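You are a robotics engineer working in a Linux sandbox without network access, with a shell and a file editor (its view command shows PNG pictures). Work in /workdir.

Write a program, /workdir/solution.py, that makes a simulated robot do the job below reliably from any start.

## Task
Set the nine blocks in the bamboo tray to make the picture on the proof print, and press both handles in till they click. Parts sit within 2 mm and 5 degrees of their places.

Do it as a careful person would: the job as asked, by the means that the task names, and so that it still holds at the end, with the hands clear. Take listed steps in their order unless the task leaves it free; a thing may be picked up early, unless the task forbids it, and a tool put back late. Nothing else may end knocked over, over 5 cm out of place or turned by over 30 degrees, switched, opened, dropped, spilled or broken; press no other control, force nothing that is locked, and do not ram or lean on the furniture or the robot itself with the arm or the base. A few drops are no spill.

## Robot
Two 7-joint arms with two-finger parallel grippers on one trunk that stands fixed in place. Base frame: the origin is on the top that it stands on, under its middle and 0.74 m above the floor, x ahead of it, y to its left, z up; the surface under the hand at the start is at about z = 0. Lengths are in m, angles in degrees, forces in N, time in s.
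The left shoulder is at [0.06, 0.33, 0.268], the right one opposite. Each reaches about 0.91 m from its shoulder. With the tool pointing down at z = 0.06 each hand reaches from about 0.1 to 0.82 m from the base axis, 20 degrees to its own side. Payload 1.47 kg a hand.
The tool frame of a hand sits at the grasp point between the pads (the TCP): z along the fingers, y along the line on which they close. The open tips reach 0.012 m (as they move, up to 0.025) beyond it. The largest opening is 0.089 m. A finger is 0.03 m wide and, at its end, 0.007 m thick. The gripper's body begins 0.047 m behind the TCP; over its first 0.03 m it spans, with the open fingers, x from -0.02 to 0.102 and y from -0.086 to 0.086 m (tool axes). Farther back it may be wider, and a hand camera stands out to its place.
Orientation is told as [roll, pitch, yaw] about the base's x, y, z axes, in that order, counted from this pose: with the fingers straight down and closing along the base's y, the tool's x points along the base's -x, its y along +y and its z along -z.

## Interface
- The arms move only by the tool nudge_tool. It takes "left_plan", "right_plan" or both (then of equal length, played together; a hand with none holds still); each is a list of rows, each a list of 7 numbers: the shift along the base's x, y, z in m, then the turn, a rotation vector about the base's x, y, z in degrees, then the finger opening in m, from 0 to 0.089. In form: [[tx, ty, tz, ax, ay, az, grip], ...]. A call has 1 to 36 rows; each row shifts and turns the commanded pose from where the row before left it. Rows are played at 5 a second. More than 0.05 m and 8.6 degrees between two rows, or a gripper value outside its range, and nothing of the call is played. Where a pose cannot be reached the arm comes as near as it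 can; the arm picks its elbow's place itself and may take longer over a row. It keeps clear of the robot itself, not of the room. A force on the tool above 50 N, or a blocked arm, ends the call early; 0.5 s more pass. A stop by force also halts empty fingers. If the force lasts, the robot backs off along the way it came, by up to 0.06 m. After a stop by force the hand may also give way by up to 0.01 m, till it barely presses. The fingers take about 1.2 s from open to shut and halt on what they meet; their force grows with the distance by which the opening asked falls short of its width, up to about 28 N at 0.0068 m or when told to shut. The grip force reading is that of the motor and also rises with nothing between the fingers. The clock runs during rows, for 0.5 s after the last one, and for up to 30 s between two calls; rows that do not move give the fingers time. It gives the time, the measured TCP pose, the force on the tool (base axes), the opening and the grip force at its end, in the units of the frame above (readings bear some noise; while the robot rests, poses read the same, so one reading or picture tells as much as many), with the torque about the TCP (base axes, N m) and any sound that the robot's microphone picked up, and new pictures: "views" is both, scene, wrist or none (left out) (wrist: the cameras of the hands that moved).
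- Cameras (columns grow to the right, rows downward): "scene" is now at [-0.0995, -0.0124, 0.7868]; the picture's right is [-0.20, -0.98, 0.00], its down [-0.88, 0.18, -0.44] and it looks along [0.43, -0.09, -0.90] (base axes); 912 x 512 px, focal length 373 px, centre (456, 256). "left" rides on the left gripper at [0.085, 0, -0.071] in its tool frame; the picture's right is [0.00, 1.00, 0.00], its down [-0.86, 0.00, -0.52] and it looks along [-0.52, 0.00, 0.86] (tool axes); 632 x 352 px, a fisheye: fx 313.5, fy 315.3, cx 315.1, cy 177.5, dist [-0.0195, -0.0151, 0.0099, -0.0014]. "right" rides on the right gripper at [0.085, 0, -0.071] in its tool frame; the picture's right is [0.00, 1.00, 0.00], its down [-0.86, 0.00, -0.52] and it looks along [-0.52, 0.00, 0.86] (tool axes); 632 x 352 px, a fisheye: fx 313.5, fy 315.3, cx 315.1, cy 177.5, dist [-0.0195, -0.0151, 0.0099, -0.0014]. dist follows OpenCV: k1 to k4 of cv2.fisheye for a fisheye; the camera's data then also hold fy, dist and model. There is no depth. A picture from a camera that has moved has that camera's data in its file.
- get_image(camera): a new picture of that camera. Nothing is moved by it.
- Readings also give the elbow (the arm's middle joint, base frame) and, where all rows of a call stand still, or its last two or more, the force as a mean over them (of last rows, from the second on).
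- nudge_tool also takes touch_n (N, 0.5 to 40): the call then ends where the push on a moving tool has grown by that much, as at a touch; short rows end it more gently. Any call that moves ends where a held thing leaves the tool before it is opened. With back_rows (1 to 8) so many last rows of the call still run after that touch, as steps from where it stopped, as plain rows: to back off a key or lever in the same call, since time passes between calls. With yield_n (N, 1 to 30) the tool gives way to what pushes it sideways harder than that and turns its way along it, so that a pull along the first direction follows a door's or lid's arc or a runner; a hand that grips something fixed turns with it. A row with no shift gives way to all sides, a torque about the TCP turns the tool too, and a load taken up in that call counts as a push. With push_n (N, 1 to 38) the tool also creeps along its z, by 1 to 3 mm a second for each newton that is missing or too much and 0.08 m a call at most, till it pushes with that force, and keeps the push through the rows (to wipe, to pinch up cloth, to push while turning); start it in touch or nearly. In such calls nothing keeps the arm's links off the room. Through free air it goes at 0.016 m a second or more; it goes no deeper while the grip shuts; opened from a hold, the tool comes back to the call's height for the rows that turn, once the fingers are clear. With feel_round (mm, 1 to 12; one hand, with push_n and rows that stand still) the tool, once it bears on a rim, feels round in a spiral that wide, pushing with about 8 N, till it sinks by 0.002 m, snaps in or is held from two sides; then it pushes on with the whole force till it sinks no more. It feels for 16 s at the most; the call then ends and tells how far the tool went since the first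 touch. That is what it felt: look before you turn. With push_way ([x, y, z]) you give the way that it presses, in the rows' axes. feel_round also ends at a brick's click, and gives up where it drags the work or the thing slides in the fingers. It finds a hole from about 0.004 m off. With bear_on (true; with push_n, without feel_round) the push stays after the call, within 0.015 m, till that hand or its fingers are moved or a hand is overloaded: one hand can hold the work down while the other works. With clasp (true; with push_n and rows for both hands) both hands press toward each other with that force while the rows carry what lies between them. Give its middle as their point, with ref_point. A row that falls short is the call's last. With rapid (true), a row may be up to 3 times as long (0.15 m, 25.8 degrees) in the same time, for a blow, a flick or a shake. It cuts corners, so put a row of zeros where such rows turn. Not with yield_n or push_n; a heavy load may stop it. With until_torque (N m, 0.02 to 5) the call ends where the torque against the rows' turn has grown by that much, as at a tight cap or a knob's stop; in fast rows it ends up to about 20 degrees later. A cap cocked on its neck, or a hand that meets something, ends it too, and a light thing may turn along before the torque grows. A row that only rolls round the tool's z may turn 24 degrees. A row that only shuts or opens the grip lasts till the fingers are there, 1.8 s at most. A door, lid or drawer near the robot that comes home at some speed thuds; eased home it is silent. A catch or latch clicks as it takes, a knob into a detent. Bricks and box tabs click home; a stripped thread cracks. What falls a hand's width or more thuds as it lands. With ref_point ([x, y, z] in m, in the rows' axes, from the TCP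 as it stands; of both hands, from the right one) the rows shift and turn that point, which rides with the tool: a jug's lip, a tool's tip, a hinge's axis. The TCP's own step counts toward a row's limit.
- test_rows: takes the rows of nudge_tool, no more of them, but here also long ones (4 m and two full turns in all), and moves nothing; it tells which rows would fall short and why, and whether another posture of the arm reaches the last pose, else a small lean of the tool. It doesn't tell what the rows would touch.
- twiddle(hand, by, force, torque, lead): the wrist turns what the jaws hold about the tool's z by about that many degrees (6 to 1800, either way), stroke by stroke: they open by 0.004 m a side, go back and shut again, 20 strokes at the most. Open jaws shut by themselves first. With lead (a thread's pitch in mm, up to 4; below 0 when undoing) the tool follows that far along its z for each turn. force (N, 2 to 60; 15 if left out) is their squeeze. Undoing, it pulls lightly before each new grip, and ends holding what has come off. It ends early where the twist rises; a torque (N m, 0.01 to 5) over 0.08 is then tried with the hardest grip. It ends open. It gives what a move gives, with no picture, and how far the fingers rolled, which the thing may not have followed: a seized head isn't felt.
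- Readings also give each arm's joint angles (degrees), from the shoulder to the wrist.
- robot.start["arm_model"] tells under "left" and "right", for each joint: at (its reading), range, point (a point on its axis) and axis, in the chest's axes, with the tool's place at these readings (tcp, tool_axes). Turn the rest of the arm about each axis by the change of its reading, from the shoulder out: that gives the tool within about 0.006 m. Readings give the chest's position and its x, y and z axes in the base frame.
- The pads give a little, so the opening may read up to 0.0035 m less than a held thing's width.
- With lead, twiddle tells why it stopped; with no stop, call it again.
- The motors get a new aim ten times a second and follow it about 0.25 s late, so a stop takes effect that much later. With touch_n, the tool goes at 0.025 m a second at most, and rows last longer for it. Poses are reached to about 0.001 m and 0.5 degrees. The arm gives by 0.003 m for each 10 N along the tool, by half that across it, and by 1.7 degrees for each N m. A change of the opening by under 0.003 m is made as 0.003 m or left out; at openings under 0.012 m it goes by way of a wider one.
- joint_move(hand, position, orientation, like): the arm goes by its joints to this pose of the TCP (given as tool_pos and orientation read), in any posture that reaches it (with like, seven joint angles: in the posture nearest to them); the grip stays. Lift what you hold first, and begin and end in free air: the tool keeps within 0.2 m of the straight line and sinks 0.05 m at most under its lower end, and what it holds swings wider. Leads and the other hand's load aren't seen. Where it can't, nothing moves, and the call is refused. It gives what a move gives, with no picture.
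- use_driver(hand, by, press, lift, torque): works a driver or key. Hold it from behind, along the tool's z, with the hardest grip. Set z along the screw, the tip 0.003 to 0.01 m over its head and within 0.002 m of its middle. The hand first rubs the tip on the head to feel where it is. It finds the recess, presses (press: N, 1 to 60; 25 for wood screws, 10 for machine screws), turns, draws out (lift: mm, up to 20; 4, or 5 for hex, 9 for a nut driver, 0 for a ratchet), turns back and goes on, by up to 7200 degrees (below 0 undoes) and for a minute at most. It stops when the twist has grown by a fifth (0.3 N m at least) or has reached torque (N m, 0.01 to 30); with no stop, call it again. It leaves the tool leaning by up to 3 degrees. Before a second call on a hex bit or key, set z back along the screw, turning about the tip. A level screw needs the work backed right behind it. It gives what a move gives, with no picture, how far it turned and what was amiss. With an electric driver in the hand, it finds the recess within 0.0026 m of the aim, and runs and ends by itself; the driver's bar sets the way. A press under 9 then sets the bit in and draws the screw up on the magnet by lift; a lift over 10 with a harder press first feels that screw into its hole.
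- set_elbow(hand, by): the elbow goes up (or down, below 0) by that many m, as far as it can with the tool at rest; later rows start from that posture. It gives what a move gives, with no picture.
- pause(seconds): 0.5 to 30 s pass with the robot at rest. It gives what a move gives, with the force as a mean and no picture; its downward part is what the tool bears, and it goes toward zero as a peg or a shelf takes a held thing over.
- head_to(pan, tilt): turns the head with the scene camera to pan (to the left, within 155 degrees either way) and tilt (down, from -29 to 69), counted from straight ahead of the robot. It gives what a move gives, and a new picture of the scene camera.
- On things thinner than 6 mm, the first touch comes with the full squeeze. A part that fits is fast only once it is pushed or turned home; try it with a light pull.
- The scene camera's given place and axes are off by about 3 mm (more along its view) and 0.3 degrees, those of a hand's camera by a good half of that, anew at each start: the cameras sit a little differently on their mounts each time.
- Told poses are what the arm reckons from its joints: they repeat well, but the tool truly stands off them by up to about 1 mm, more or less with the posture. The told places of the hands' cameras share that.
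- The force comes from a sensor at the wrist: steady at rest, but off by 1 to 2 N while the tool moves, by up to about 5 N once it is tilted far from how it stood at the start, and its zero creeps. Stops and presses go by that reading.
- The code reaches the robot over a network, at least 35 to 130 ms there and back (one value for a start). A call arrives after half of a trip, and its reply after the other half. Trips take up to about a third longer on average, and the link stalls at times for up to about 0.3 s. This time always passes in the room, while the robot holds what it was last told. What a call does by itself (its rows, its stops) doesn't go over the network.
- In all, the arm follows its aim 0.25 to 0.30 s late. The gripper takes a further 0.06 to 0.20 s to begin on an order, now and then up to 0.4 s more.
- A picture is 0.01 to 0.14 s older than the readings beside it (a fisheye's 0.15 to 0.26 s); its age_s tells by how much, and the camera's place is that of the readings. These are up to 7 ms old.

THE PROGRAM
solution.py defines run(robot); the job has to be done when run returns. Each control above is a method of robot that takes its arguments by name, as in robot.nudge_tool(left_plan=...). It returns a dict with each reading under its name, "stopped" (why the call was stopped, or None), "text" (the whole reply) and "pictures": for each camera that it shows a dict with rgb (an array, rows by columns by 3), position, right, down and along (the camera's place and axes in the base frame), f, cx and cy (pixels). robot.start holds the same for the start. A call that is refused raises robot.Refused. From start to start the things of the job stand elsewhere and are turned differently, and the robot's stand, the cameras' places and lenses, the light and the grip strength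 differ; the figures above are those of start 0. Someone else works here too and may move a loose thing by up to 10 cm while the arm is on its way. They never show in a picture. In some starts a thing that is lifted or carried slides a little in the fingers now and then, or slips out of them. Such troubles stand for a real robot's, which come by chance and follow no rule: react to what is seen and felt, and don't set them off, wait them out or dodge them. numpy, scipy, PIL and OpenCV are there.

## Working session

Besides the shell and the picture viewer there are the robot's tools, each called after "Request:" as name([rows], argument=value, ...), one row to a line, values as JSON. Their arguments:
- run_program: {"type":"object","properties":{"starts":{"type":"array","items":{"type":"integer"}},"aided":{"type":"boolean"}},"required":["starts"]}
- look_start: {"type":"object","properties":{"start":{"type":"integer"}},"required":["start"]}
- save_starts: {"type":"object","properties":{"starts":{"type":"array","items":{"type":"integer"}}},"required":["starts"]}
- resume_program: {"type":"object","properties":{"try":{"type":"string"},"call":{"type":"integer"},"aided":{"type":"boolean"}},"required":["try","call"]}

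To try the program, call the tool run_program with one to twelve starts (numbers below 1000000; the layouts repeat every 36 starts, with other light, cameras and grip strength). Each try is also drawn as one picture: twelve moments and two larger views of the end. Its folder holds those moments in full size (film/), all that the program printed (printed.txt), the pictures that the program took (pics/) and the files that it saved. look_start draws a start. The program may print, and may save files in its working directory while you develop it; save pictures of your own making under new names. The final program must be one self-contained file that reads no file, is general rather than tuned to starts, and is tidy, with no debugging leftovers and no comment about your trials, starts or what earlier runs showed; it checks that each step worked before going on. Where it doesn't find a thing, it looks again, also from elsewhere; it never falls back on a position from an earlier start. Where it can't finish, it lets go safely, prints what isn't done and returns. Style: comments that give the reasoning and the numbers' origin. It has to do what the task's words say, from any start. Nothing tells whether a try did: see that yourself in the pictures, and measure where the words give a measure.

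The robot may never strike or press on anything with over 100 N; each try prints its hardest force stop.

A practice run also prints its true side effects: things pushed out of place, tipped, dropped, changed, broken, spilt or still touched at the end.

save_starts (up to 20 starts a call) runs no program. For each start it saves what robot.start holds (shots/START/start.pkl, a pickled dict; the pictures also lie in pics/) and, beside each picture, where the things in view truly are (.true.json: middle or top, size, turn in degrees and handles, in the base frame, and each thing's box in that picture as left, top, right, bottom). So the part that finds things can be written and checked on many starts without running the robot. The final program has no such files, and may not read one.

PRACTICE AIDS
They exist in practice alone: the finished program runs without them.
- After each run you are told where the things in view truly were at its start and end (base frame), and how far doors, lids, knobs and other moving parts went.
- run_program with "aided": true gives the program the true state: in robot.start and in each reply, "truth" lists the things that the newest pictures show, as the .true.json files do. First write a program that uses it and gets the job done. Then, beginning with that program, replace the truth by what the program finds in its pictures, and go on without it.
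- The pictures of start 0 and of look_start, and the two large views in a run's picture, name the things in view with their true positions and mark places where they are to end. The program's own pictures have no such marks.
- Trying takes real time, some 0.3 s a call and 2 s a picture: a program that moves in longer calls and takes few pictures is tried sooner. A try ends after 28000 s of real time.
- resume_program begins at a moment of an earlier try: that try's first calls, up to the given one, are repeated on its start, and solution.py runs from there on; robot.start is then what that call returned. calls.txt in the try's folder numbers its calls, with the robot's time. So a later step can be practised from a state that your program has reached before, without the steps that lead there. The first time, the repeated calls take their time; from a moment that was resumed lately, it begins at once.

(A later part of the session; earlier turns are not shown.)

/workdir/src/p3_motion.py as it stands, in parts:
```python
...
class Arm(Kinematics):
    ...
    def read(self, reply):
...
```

```bash
cd /workdir && sed -n 330,660p src/p2_vision.py
```

```text
        self.marks = np.vstack([self.own_marks] + [
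            marks(along_edge(part.seat[:3, 3] * (1, 1, 0) + POCKET * outward, np.cross(outward, Z), POCKET, .01),
                  Z, outward, beyond=outward) for part in parts if isinstance(part, Block) for outward in (X, Y, -X, -Y)])

    def showing(self, T, eye):
        clear_of_cargo = self.marks[:, 0] + .0012 * self.marks[:, 4]
        return super().showing(T, eye) & ~Solids(self.cargo).hide(apply(inv(T), eye), clear_of_cargo)

    def stencil(self, yaw):
        points, facing, across = (self.marks[:, k] @ turn(Z, yaw)[:3, :3].T for k in range(3))
        rim = int(.16 / CELL)
        cells = np.round(points[:, :2] / CELL).astype(int) + rim
        upper = ((facing[:, 2] > .5) | (across[:, 2] > .5)) & ((cells >= 0) & (cells <= 2 * rim)).all(1)
        normal = (facing + across)[upper]
        stencil = np.zeros((2 * rim + 1, 2 * rim + 1, 2))
        stencil[cells[upper, 1], cells[upper, 0]] = np.c_[normal[:, 0] ** 2 - normal[:, 1] ** 2,
                                                          2 * normal[:, 0] * normal[:, 1]]
        return stencil

    def guesses(self, view, top):
        """The best matches of its edges, and for the very best the poses that look much alike."""
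        found = [pose(view.at_height(T[:3, 3], self.height), T[:3, :3])
                 for _, T in top.peaks(top.edge_field(), self.stencil, range(0, 360, 4), 3, .03)]
        return found + [found[0] @ change for change in self.lookalikes]

    def check(self, T, view, others, supports, reach):
        """Height and tilt are left a little free: they take up the camera's errors, too. A poor
        fit is tried again from round about, as a pocket's upper edge can pass for its lower one."""
        fits = []
        for shift in (0 * X, X, Y, -X, -Y):
            rough = self.fit(T @ pose(.004 * shift), [view], others, (.02, .02, .0005, .3, .3, 5), reach)[0]
            fits.append(self.fit(rough, [view], others, (.01, .01, .002, 1.2, 1.2, 3), .003))
            if fits[-1][1] > .75 or fits[0][1] < .25:
                break
        T, support, shown = max(fits, key=lambda fit: fit[1])
        at, half = self.boxes[-1]
        points = apply(T @ at, lattice(*[np.linspace(-.9, .9, 31)] * 2, [1]) * half)
        points = points[view.sees(points, others + Solids(moved_boxes(T, self.cargo)))]
        if len(points) < 10 or shown < .1 or abs(T[2, 3] - self.height) > .008:
            return T, 0., shown
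        coloured = np.mean(np.abs(chroma(view.sample(points[None]))[..., 1] - self.blue) < .2)
        return T, support * ramp(coloured, .2, .4), shown


def make_tray():
    walls = [marks(along_edge(middle - POCKET * inward + (up - 1) * POCKET_DEPTH / 2 * Z,
                              np.cross(inward, Z), POCKET, .007), inward, up * Z, BRIGHTER)
             for middle in lattice(*[(-PITCH, 0, PITCH)] * 2, [0])
             for inward in (X, Y, -X, -Y) for up in (-1, 1)]
    # Of its outline only the top face's counts: the lower edges can't be told from their shadow.
    rim = [marks(along_edge(TRAY * outward, np.cross(outward, Z), TRAY @ np.abs(np.cross(outward, Z)), .007), Z, outward)
           for outward in (X, Y, -X, -Y)]
    return Plate('tray', [(pose(-TRAY[2] * Z), TRAY)], np.vstack([*walls, *rim, hole_marks(HOLE_X)]), TRAY_TOP,
                 [pose(PITCH * way) for way in (X, Y, -X, -Y)], -.40)


def make_board():
    parts = [(-HOLDER[2] * Z, HOLDER), (np.array([-HOLDER_AT, 0, BOARD[2] - HOLDER_TOP]), BOARD)]
    return Plate('board', [(pose(middle), half) for middle, half in parts],
                 np.vstack([hole_marks(HOLDER_HOLE_X), *(box_marks(*part, .007) for part in parts)]), HOLDER_TOP,
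                 [turn(Z, angle) for angle in (90, 180, 270)], .06)


class Print(Thing):
    """The proof print: nine tiles, with white lines between them and a white margin."""

    def __init__(self):
        lines = [marks(along_edge(at * across, np.cross(across, Z), 1.5 * TILE, .008), Z, across, BRIGHTER)
                 for across in (X, Y, -X, -Y) for at in (-TILE / 2 - .001, TILE / 2 - .001, 1.5 * TILE)]
        # The box takes in the stand, which reaches 0.17 m behind the card's face.
        super().__init__('print', [(pose((0, CARD_ABOVE, -.085)), np.array([CARD, CARD, .085]))], np.vstack(lines))

    def guesses(self, view, top):
        """It stands ahead of the robot and faces it: try those places for paint within a margin."""
        paint = blurred(vividness(view.rgb), 2) - .5
        inner = lattice(*[np.linspace(-1.35, 1.35, 6) * TILE] * 2, [0])
        margin = np.vstack([along_edge(1.62 * TILE * across, np.cross(across, Z), 1.5 * TILE, .04)
                            for across in (X, Y, -X, -Y)])
        places = lattice(np.arange(.3, .85, .01), np.arange(-.6, .6, .01), [PRINT_HEIGHT])
        found = []
        for yaw in range(-130, -49, 8):
            R = turn(Z, yaw) @ turn(X, PRINT_SLOPE)
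            score = sum(sign * view.sample(places[:, None] + apply(R, points), paint).mean(1)
                        for sign, points in ((1, inner), (-1, margin)))
            found.append((score.max(), shifted(R, places[score.argmax()])))
        return [T for _, T in sorted(found, key=lambda entry: -entry[0])[:3]]

    def check(self, T, view, others, supports, reach):
        T, support, shown = self.fit(T, [view], others, (.02, .02, .002, .5, .5, 8), 2 * reach)
        return T, support * ramp(shown, .15, .3), shown


def face_points(count, half):
    """A grid on a square, in rows from its top; the outer 5 % are left out, as the print's
    lines cover them."""
    steps = ((np.arange(count) + .5) / count * 2 - 1) * .95 * half
    return np.dstack([*np.meshgrid(steps, -steps), np.zeros((count, count))])


def shifts(most, count):
    return np.array([pose(shift) for shift in lattice(*[np.linspace(-most, most, count)] * 2, [0])])


def signature(faces):
    """Unit vectors that say what faces (..., n, n, 3) look like. Half is their layout of hue,
    which glare leaves alone; half is their pattern, less smooth waves of white light."""
    n = faces.shape[-2]
    waves = unit(np.cos(np.pi * np.outer(range(n // 4), np.arange(n) + .5) / n))
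    waves = np.float32(np.kron(waves, waves))
    colours = np.swapaxes(faces.reshape(*faces.shape[:-3], n * n, 3), -1, -2)
    hue = colours - colours.mean(-2, keepdims=True)
    pattern = colours - colours.mean(-1, keepdims=True)
    pattern = pattern - (pattern.mean(-2, keepdims=True) @ waves.T) @ waves
    return np.concatenate([unit(part.reshape(*faces.shape[:-3], -1)) for part in (hue, pattern)], -1) * .5 ** .5


class Block(Thing):
    """One block, known by its tile of the print."""
    COARSE, FINE = 10, 24
    width, depth = 2 * BLOCK[0], POCKET_DEPTH
    release = .052           # 3 mm a side, and the 7 mm of a finger, fit the 14 mm between blocks

    def __init__(self, row, column, tile):
        tile = np.float32(tile)
        gy, gx = np.gradient(blurred(tile, 1.), axis=(0, 1))
        angle = np.arctan2(2 * (gx * gy).sum(-1), (gx ** 2 - gy ** 2).sum(-1)) / 2
        step = gx * np.cos(angle)[..., None] + gy * np.sin(angle)[..., None]
        strength = np.linalg.norm(step, axis=-1)
        x, y = np.meshgrid(*[np.arange(len(tile))] * 2)
        behind, ahead = (cv2.remap(strength, *np.float32([x + s * np.cos(angle), y + s * np.sin(angle)]),
                                   cv2.INTER_LINEAR) for s in (-1, 1))
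        crest = (strength > np.maximum(behind, ahead)) & (strength > .06 * tile.mean())
        crest[:3] = crest[-3:] = crest[:, :3] = crest[:, -3:] = False
        drawing = marks(face_points(len(tile), FACE)[crest] + BLOCK[2] * Z, Z,
                        np.dstack([np.cos(angle), -np.sin(angle), 0 * angle])[crest], unit(step[crest]))
        super().__init__(f'block in row {row + 1}, column {column + 1}', [(pose(), BLOCK)],
                         np.vstack([box_marks(0 * Z, BLOCK - .0004, .003), drawing[::len(drawing) // 60 + 1]]))
        self.seats = [pose(((column - 1) * PITCH, (1 - row) * PITCH, BLOCK[2] - POCKET_DEPTH))]
        # A block that is turned left by quarter turns shows its tile turned that way.
        self.looks = {n: signature(np.array([np.rot90(cv2.resize(
            blurred(tile, .35 * len(tile) / n), (n, n), interpolation=cv2.INTER_LINEAR), k) for k in range(4)]))
            for n in (self.COARSE, self.FINE)}

    @staticmethod
    def faces(view, poses, n):
        """What the view shows where the faces of blocks at these poses would be."""
        points = apply(poses, face_points(n, FACE).reshape(-1, 3) + BLOCK[2] * Z)
        image = blurred(view.rgb, .3 * 2 * BLOCK[0] / n / view.pixel(poses[0, :3, 3]))
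        return signature(view.sample(points, image).reshape(-1, n, n, 3))

    def likeness(self, view, poses):
        """For each pose: how like this block the view is there, turned by 0 to 3 quarters."""
        return self.faces(view, poses, self.FINE) @ self.looks[self.FINE].T

    def shows_at(self, T, view):
        """Is it there, to 1.5 mm, and the right way round?"""
        likeness = self.likeness(view, T @ shifts(.0015, 3)).max(0)
        return likeness.argmax() == 0 and likeness[0] > .75

    def check(self, T, view, others, supports, reach):
        """A tile like the sun looks much the same turned and shifted. So every quarter turn that
        comes near the best is fitted, each from its own best shift."""
        trials = T @ shifts(.0045, 7)
        rough, found = self.likeness(view, trials), []
        for quarter in np.flatnonzero(rough.max(0) >= max(rough.max() - .12, min(rough.max(), .7))):
            T = trials[rough[:, quarter].argmax()] @ turn(Z, 90 * quarter)
            T, support, shown = self.fit(T, [view], others, (.01, .01, .006, 10, 10, 10), reach)
            likeness = self.likeness(view, T[None])[0]
            upright = likeness.argmax() == 0 and tilt(T[:3, 2]) < 70
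            found.append((T, min(support + .3, ramp(likeness[0], .45, 1)) * upright, shown))
        T, quality, shown = max(found, key=lambda entry: entry[1])
        return self.settled(T, view, supports, 14 * view.pixel(T[:3, 3])), quality * ramp(shown, .4, .7), shown

    def fit_held(self, T, views, others, tool):
        """It may have slid farther than edges are looked for, so its face is matched first."""
        in_hand = inv(tool) @ T
        trials = np.array([tool @ varied(in_hand, np.r_[x, 0, z, 0, swing, 0]) for x, z, swing in lattice(
            np.linspace(-.0075, .0075, 11), np.linspace(-.003, .009, 7), (-.2, -.1, 0, .1, .2))])
        fit, matched = super().fit_held, trials[self.likeness(views[0], trials)[:, 0].argmax()]
        return max((fit(start, views, others, tool) for start in (T, matched)), key=lambda found: found[1])


class Back(Thing):
    """Any block that has fallen on its face: a plain square. Its frame has +z on that back."""
    width, release, seats = Block.width, Block.release, []
    sure, kept = .82, .77

    def __init__(self):
        super().__init__('block that lies face down', [(pose(), BLOCK)], box_marks(0 * Z, BLOCK - .0004, .003))

    @staticmethod
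    def plainness(T, view, half):
        """1 if that square is painted or white, unlike an empty pocket, and has no step of
        colour in it, as every tile has; glare is smooth."""
        face = view.sample(apply(T, face_points(14, half) + BLOCK[2] * Z),
                           blurred(view.rgb, .001 / view.pixel(T[:3, 3])))
        step = max(np.abs(np.diff(face, 2, axis)).max() for axis in (0, 1))
        painted = np.maximum(vividness(face), ramp(chroma(face)[..., 1], -.2, -.1)).mean()
        return ramp(step / (face.max(-1).mean() + 20), .2, .1) * ramp(painted, .5, .9)

    def guesses(self, view, patches):
        return [T @ turn(Z, yaw) for T in patches if self.plainness(T, view, .012) > .5 for yaw in range(0, 90, 15)]

    def check(self, T, view, others, supports, reach):
        for share in (1.5, 1):
            T, support, shown = self.fit(T, [view], others, (.01, .01, .006, 10, 10, 15), share * reach)
        clear = tilt(T[:3, 2]) < 40 and view.blur(T[:3, 3]) < FAR
        quality = support * self.plainness(T, view, .02) * ramp(shown, .4, .7) * clear
        return self.settled(T, view, supports, 14 * view.pixel(T[:3, 3])), quality, shown

    def fit_held(self, T, views, others, tool):
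        """The other hand's camera sees it, and the two arms' errors add up to some 4 mm."""
        fit = super().fit_held
        return max((fit(T @ shift, views, others, tool) for shift in shifts(.004, 3)), key=lambda found: found[1])


def painted_patches(view, top, block, supports):
    """Level poses of blocks, at the patches that are painted or white."""
    paint = np.maximum(vividness(top.rgb), ramp(top.relative_light(), 1.2, 1.4))
    radius = np.linalg.norm(stencil_points(.044, 0), axis=-1)
    stencil = contrast_stencil(radius < .023, .5 * (radius > .034) * (radius < .044))
    return [block.settled(at @ pose(-BLOCK[2] * Z), view, supports, .03)
            for score, at in top.peaks(paint, lambda yaw: stencil, [0], 14, .035) if score > .15]


def block_guesses(view, patches, blocks):
    """Poses at which each of the blocks may be: the patches are matched with its tile at all
    turns, level and tipped."""
    tips = [pose()] + [turn(axis, 16) for axis in (X, Y, -X, -Y)]
    trials = np.array([pose(BLOCK[2] * Z) @ shift @ tip @ turn(Z, yaw) @ pose(-BLOCK[2] * Z) for tip in tips
                       for shift in shifts(.009, 7) for yaw in range(0, 90, 10)])
    guesses = {block: [] for block in blocks}
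    for at in patches:
        faces = Block.faces(view, at @ trials, Block.COARSE)
        for block in blocks:
            likeness = (faces @ block.looks[Block.COARSE].T).reshape(len(tips), -1)
            for tip, best in enumerate(likeness.argmax(1)):
                T = at @ trials[tip * len(trials) // len(tips) + best // 4] @ turn(Z, 90 * (best % 4))
                guesses[block].append((likeness[tip, best], T))
    return {block: [T for likeness, T in sorted(found, key=lambda entry: -entry[0])[:5] if likeness > .65]
            for block, found in guesses.items()}


class Handle(Thing):
    """A dark brown bar on two posts; its light pegs hardly stand out from wood."""
    rounding, heart = .0015, BAR_AT
    sure, kept = .5, .36
    width, depth, release = 2 * BAR[0], PEG_LENGTH, .028

    def __init__(self, number):
        parts = [(BAR_AT, BAR)] + [(np.array([0, y, POST_Z]), POST) for y in (-HOLE_Y, HOLE_Y)]
        pegs = [(pose((0, y, HANDLE_FOOT + PEG_LENGTH / 2)), np.array([PEG_R, PEG_R, PEG_LENGTH / 2]))
                for y in (-HOLE_Y, HOLE_Y)]
        super().__init__(f'handle {number}', [(pose(middle), half) for middle, half in parts] + pegs,
                         np.vstack([box_marks(middle, half - self.rounding, .003, BRIGHTER) for middle, half in parts]))
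        self.seats = [flat(x, 0, POST[2] - POST_Z, yaw) for x in (-HOLE_X, HOLE_X) for yaw in (0, 180)]

    def showing(self, T, eye):
        """Only its outline shows: edges with the face beyond turned away, and no part behind."""
        eye = apply(inv(T), eye)
        ray = unit(self.marks[:, 0] - eye)
        side = self.marks[:, 1] * np.abs((self.marks[:, 2] * ray).sum(1, keepdims=True))
        side = unit(side + self.marks[:, 2] * np.abs((self.marks[:, 1] * ray).sum(1, keepdims=True)))
        past = self.marks[:, 0] + (self.rounding + .0015) * side
        return (((self.marks[:, 1] * ray).sum(1) < 0) & ((self.marks[:, 4] * ray).sum(1) > 0)
                & ~Solids(self.boxes[:3]).hide(eye, eye + 2 * (past - eye)))

    def guesses(self, view, top):
        """Brown bars, each taken as a handle's at all the ways in which it can lie or stand."""
        def stencil(yaw):
            x, y, _ = np.abs(stencil_points(.070, yaw)).transpose(2, 0, 1)
            return contrast_stencil((x < .007) & (y < .052),
                                    ((np.abs(x - .021) < .005) & (y < .028)) | ((x < .01) & (np.abs(y - .065) < .004)))
        found = []
        for score, at in top.peaks(brownness(blurred(top.rgb, .7)), stencil, range(0, 180, 6), 4, .025):
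            for roll in (90, -90, 0, 180) * (score > .25):
                T = pose(R=at[:3, :3]) @ turn(Y, roll) @ pose(-BAR_AT)
                height = BOARD[2] - apply(T, self.outline[:, :3])[:, 2].min()
                found.append(shifted(T, view.at_height(at[:3, 3], height)))
        return found

    def overlap(self, T, view, others):
        """How well the brown in the picture fills this outline and stays within it (0 to 1)."""
        ray = unit(T[:3, 3] - view.eye)
        across = unit(np.cross(ray, T[:3, 1]))
        points = T[:3, 3] + lattice(np.arange(-.04, .04, .002), np.arange(-.07, .07, .002)) @ [
            across, np.cross(across, ray)]
        points = points[view.sees(points, others)]
        inside, near = (Solids(self.solids(grown, T).boxes[:3]).hide(view.eye, 2 * points - view.eye)
                        for grown in (-.001, .003))
        around = Solids(self.solids(.02, T).boxes[:3]).hide(view.eye, 2 * points - view.eye) & ~near
        if not inside.any():
            return 0.
        brown = ramp(view.handles_alone.sample(points[None])[0, :, 0], 200, 130)
        return brown[inside].sum() / (inside.sum() + brown[around].sum())

    def rested(self, T, view, supports):
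        """Its outline tells little of how it is tipped. But it either stands straight, or lies
        as low as what is under it allows."""
        along = unit(T[:3, 1] * [1, 1, 0])
        bar = pose(apply(T, BAR_AT), np.c_[np.cross(along, Z), along, Z])
        roll = 90 * round(np.degrees(np.arctan2(T[:3, 2] @ bar[:3, 0], T[2, 2])) / 90)
        tips = lattice(range(-14, 15, 2), range(-30, 31, 3) if abs(roll) == 90 else [0])
        poses = bar @ stacked(0, Rotation.from_euler('XY', tips + (0, roll), degrees=True).as_matrix()) @ pose(-BAR_AT)
        weight_at = apply(poses, [.6 * BAR_AT])[:, 0, 2] - supports.headroom(apply(poses, self.outline[:, :3]))
        return self.settled(poses[weight_at.argmin()], view, supports, .03)

    def support_at(self, T, views, others):
        return self.fit(T, views, others, (.0003, .0003, .0003, .3, .3, .3), .0015)[1]

    def fit_held(self, T, views, others, tool):
        """It may have swung about the finger tips, so its brown is looked for at several angles."""
        fit, brown, tips = super().fit_held, [view.handles_alone for view in views], tool @ pose(.018 * Z)
        starts = [T] + [fit(tips @ turn(Y, swing) @ inv(tips) @ T, brown, others, tool, .008)[0]
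                        for swing in (0, 6, -6, 12, -12)]
        return max((fit(start, views, others, tool, .002) for start in starts),
                   key=lambda found: found[1] * self.overlap(found[0], views[0], others))

    def check(self, T, view, others, supports, reach):
        T = self.settled(T, view, supports, .03)
        for share, tipped in ((2, 10), (1, 1)):
            T, _, _ = self.fit(T, [view.handles_alone], others, (.01, .01, .001, tipped, tipped, 15), share * reach)
            T = self.rested(T, view, supports)
        T, support, shown = self.fit(T, [view], others, (.003, .003, .0005, .5, .5, 5), .0015)
        # Seen from an end, one that stands looks just like one on its back, which is far rarer.
        likely = .8 if tilt(T[:3, 2]) > 150 else 1
        # Close up, its edges fade into its own shadow; but then its brown tells all the better.
        overlap = self.overlap(T, view, others)
        return T, likely * overlap * max(support, .6 * ramp(overlap, .75, .95)) * ramp(shown, .4, .7), shown
```

```bash
cd /workdir && python3 build.py tmp/final.py src/p1_geometry.py src/p2_vision.py src/p3_motion.py src/p4_scene.py src/p5_task.py && python3 - <<'EOF'
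import re,ast,collections
s=open('/workdir/tmp/final.py').read()
L=s.split('\n')
print(len(L), [sum(len(l)>n for l in L) for n in (100,105,110,115,120)])
names=collections.Counter(re.findall(r'[A-Za-z_][A-Za-z_0-9]*',re.sub(r'#.*','',s)))
t=ast.parse(s)
for n in ast.walk(t):
    if isinstance(n,(ast.FunctionDef,ast.ClassDef)) and names[n.name]<2: print('unused def',n.name)
    if isinstance(n,ast.Name) and isinstance(n.ctx,ast.Store) and names[n.id]<2: print('unused name',n.id)
    if isinstance(n,ast.Attribute) and isinstance(n.ctx,ast.Store) and names[n.attr]<2: print('unused attr',n.attr)
    if isinstance(n,ast.FunctionDef):
        used={m.id for m in ast.walk(n) if isinstance(m,ast.Name) and isinstance(m.ctx,ast.Load)}
        for a in n.args.args+n.args.kwonlyargs:
            if a.arg not in used and a.arg!='self': print('unused arg',n.name,a.arg)
        for m in ast.walk(n):
            if isinstance(m,ast.Name) and isinstance(m.ctx,ast.Store) and m.id not in used and m.id!='_': print('unused local',n.name,m.id)
EOF
python3 -m pyflakes tmp/final.py 2>&1 | head; which black autopep8 flake8 ruff
```

```text
2162 [143, 87, 57, 28, 12]
unused def __add__
unused arg check supports
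unused arg guesses top
unused arg check supports
unused name BAR_ROUND
python3.13: No module named pyflakeswhich: no black in (/usr/local/sbin:/usr/local/bin:/usr/sbin:/usr/bin:/sbin:/bin)
which: no autopep8 in (/usr/local/sbin:/usr/local/bin:/usr/sbin:/usr/bin:/sbin:/bin)
which: no flake8 in (/usr/local/sbin:/usr/local/bin:/usr/sbin:/usr/bin:/sbin:/bin)
which: no ruff in (/usr/local/sbin:/usr/local/bin:/usr/sbin:/usr/bin:/sbin:/bin)
```

```bash
cd /workdir && for f in p1_geometry p2_vision; do awk -v f=$f 'length>100{print f":"NR": "$0}' src/$f.py; done
```

```text
p1_geometry:185:     np.vstack([ball_row((0, .07, 0), (0, .07, .11), .049, 3), [[0, .03, 0, .05], [0, .02, .115, .05]]]),
p1_geometry:226:                         lattice(across[::2], (inner, inner + .012), tip - np.array([.009, .02, .035]))])
p1_geometry:291:             m = k[:, None] * e + swivel * np.sqrt(np.clip(1 - k ** 2, 0, 1))[:, None] * np.cross(n, e)
p1_geometry:314:         """The column that carries the shoulder, all as wide as its flange, and the plugs at its back."""
p1_geometry:316:         return np.vstack([ball_row(foot, foot + .17 * Z, .064, 7), ball_row(foot + .2 * Z, self.shoulder, .049, 3),
p2_vision:12:     """log(red / green) and log(blue / green): shade drops out. The 8 calms the noise of dark pixels."""
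p2_vision:61:         self.centre = np.float32([picture['cx'], picture['cy']]) - .5     # OpenCV counts from a pixel's middle
p2_vision:99:         return cv2.remap(self.rgb if image is None else image, self.project(points), None, cv2.INTER_LINEAR)
p2_vision:128:         self.rgb = view.sample(self.points, blurred(view.rgb, .4 * CELL * view.focal[0] / view.eye[2]))
p2_vision:133:         light = np.where(self.seen, light, np.median(light[self.seen > 0]) if self.seen.any() else 1)
p2_vision:146:         feature = np.float32(np.atleast_3d(feature) * cv2.erode(self.seen, np.ones((3, 3)))[..., None])
p2_vision:149:         scores = np.array([cv2.matchTemplate(feature, np.float32(stencil(yaw)), cv2.TM_CCORR) for yaw in yaws])
p2_vision:162:     return apply(turn(Z, -yaw), np.dstack([*np.meshgrid(steps, steps), np.zeros((len(steps),) * 2)]))
p2_vision:205:     sure, kept = .65, .6     # the quality of a check that counts as a find, and as seen again where it was
p2_vision:214:             apply(at, lattice(*(np.linspace(-h, h, min(int(h / .005), 10) + 2) for h in half))) for at, half in boxes]))
p2_vision:234:         return np.where(outline, facing > 0, np.where(beyond > 0, np.minimum(facing, beyond) > .25, facing > .15))
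p2_vision:238:         points, facing, across = apply(T, chosen[:, 0]), *(chosen[:, k] @ T[:3, :3].T for k in (1, 2))
p2_vision:248:         return chosen[view.sees(points + beside, others) & view.sees(points - beside, others)], len(chosen)
p2_vision:264:         before, here, after, crest = (a[np.arange(len(best)), best] for a in (before, here, after, crest))
p2_vision:283:                     pixels = int(np.clip(share * reach / np.median(view.pixel(apply(T, found[:, 0]))), 2, 16))
p2_vision:324:         self.own_marks, self.cargo = edge_marks, []      # the boxes of what sits in it, in its own frame
p2_vision:331:             marks(along_edge(part.seat[:3, 3] * (1, 1, 0) + POCKET * outward, np.cross(outward, Z), POCKET, .01),
p2_vision:332:                   Z, outward, beyond=outward) for part in parts if isinstance(part, Block) for outward in (X, Y, -X, -Y)])
p2_vision:336:         return super().showing(T, eye) & ~Solids(self.cargo).hide(apply(inv(T), eye), clear_of_cargo)
p2_vision:342:         upper = ((facing[:, 2] > .5) | (across[:, 2] > .5)) & ((cells >= 0) & (cells <= 2 * rim)).all(1)
p2_vision:360:             rough = self.fit(T @ pose(.004 * shift), [view], others, (.02, .02, .0005, .3, .3, 5), reach)[0]
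p2_vision:380:     rim = [marks(along_edge(TRAY * outward, np.cross(outward, Z), TRAY @ np.abs(np.cross(outward, Z)), .007), Z, outward)
p2_vision:382:     return Plate('tray', [(pose(-TRAY[2] * Z), TRAY)], np.vstack([*walls, *rim, hole_marks(HOLE_X)]), TRAY_TOP,
p2_vision:389:                  np.vstack([hole_marks(HOLDER_HOLE_X), *(box_marks(*part, .007) for part in parts)]), HOLDER_TOP,
p2_vision:397:         lines = [marks(along_edge(at * across, np.cross(across, Z), 1.5 * TILE, .008), Z, across, BRIGHTER)
p2_vision:398:                  for across in (X, Y, -X, -Y) for at in (-TILE / 2 - .001, TILE / 2 - .001, 1.5 * TILE)]
p2_vision:400:         super().__init__('print', [(pose((0, CARD_ABOVE, -.085)), np.array([CARD, CARD, .085]))], np.vstack(lines))
p2_vision:443:     return np.concatenate([unit(part.reshape(*faces.shape[:-3], -1)) for part in (hue, pattern)], -1) * .5 ** .5
p2_vision:459:         behind, ahead = (cv2.remap(strength, *np.float32([x + s * np.cos(angle), y + s * np.sin(angle)]),
p2_vision:464:                         np.dstack([np.cos(angle), -np.sin(angle), 0 * angle])[crest], unit(step[crest]))
p2_vision:466:                          np.vstack([box_marks(0 * Z, BLOCK - .0004, .003), drawing[::len(drawing) // 60 + 1]]))
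p2_vision:470:             blurred(tile, .35 * len(tile) / n), (n, n), interpolation=cv2.INTER_LINEAR), k) for k in range(4)]))
p2_vision:501:         return self.settled(T, view, supports, 14 * view.pixel(T[:3, 3])), quality * ramp(shown, .4, .7), shown
p2_vision:506:         trials = np.array([tool @ varied(in_hand, np.r_[x, 0, z, 0, swing, 0]) for x, z, swing in lattice(
p2_vision:509:         return max((fit(start, views, others, tool) for start in (T, matched)), key=lambda found: found[1])
p2_vision:518:         super().__init__('block that lies face down', [(pose(), BLOCK)], box_marks(0 * Z, BLOCK - .0004, .003))
p2_vision:531:         return [T @ turn(Z, yaw) for T in patches if self.plainness(T, view, .012) > .5 for yaw in range(0, 90, 15)]
p2_vision:535:             T, support, shown = self.fit(T, [view], others, (.01, .01, .006, 10, 10, 15), share * reach)
p2_vision:543:         return max((fit(T @ shift, views, others, tool) for shift in shifts(.004, 3)), key=lambda found: found[1])
p2_vision:559:     trials = np.array([pose(BLOCK[2] * Z) @ shift @ tip @ turn(Z, yaw) @ pose(-BLOCK[2] * Z) for tip in tips
p2_vision:567:                 T = at @ trials[tip * len(trials) // len(tips) + best // 4] @ turn(Z, 90 * (best % 4))
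p2_vision:569:     return {block: [T for likeness, T in sorted(found, key=lambda entry: -entry[0])[:5] if likeness > .65]
p2_vision:581:         pegs = [(pose((0, y, HANDLE_FOOT + PEG_LENGTH / 2)), np.array([PEG_R, PEG_R, PEG_LENGTH / 2]))
p2_vision:583:         super().__init__(f'handle {number}', [(pose(middle), half) for middle, half in parts] + pegs,
p2_vision:584:                          np.vstack([box_marks(middle, half - self.rounding, .003, BRIGHTER) for middle, half in parts]))
p2_vision:585:         self.seats = [flat(x, 0, POST[2] - POST_Z, yaw) for x in (-HOLE_X, HOLE_X) for yaw in (0, 180)]
p2_vision:592:         side = unit(side + self.marks[:, 2] * np.abs((self.marks[:, 1] * ray).sum(1, keepdims=True)))
p2_vision:602:                                     ((np.abs(x - .021) < .005) & (y < .028)) | ((x < .01) & (np.abs(y - .065) < .004)))
p2_vision:604:         for score, at in top.peaks(brownness(blurred(top.rgb, .7)), stencil, range(0, 180, 6), 4, .025):
p2_vision:618:         inside, near = (Solids(self.solids(grown, T).boxes[:3]).hide(view.eye, 2 * points - view.eye)
p2_vision:633:         poses = bar @ stacked(0, Rotation.from_euler('XY', tips + (0, roll), degrees=True).as_matrix()) @ pose(-BAR_AT)
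p2_vision:634:         weight_at = apply(poses, [.6 * BAR_AT])[:, 0, 2] - supports.headroom(apply(poses, self.outline[:, :3]))
p2_vision:642:         fit, brown, tips = super().fit_held, [view.handles_alone for view in views], tool @ pose(.018 * Z)
p2_vision:651:             T, _, _ = self.fit(T, [view.handles_alone], others, (.01, .01, .001, tipped, tipped, 15), share * reach)
p2_vision:658:         return T, likely * overlap * max(support, .6 * ramp(overlap, .75, .95)) * ramp(shown, .4, .7), shown
```

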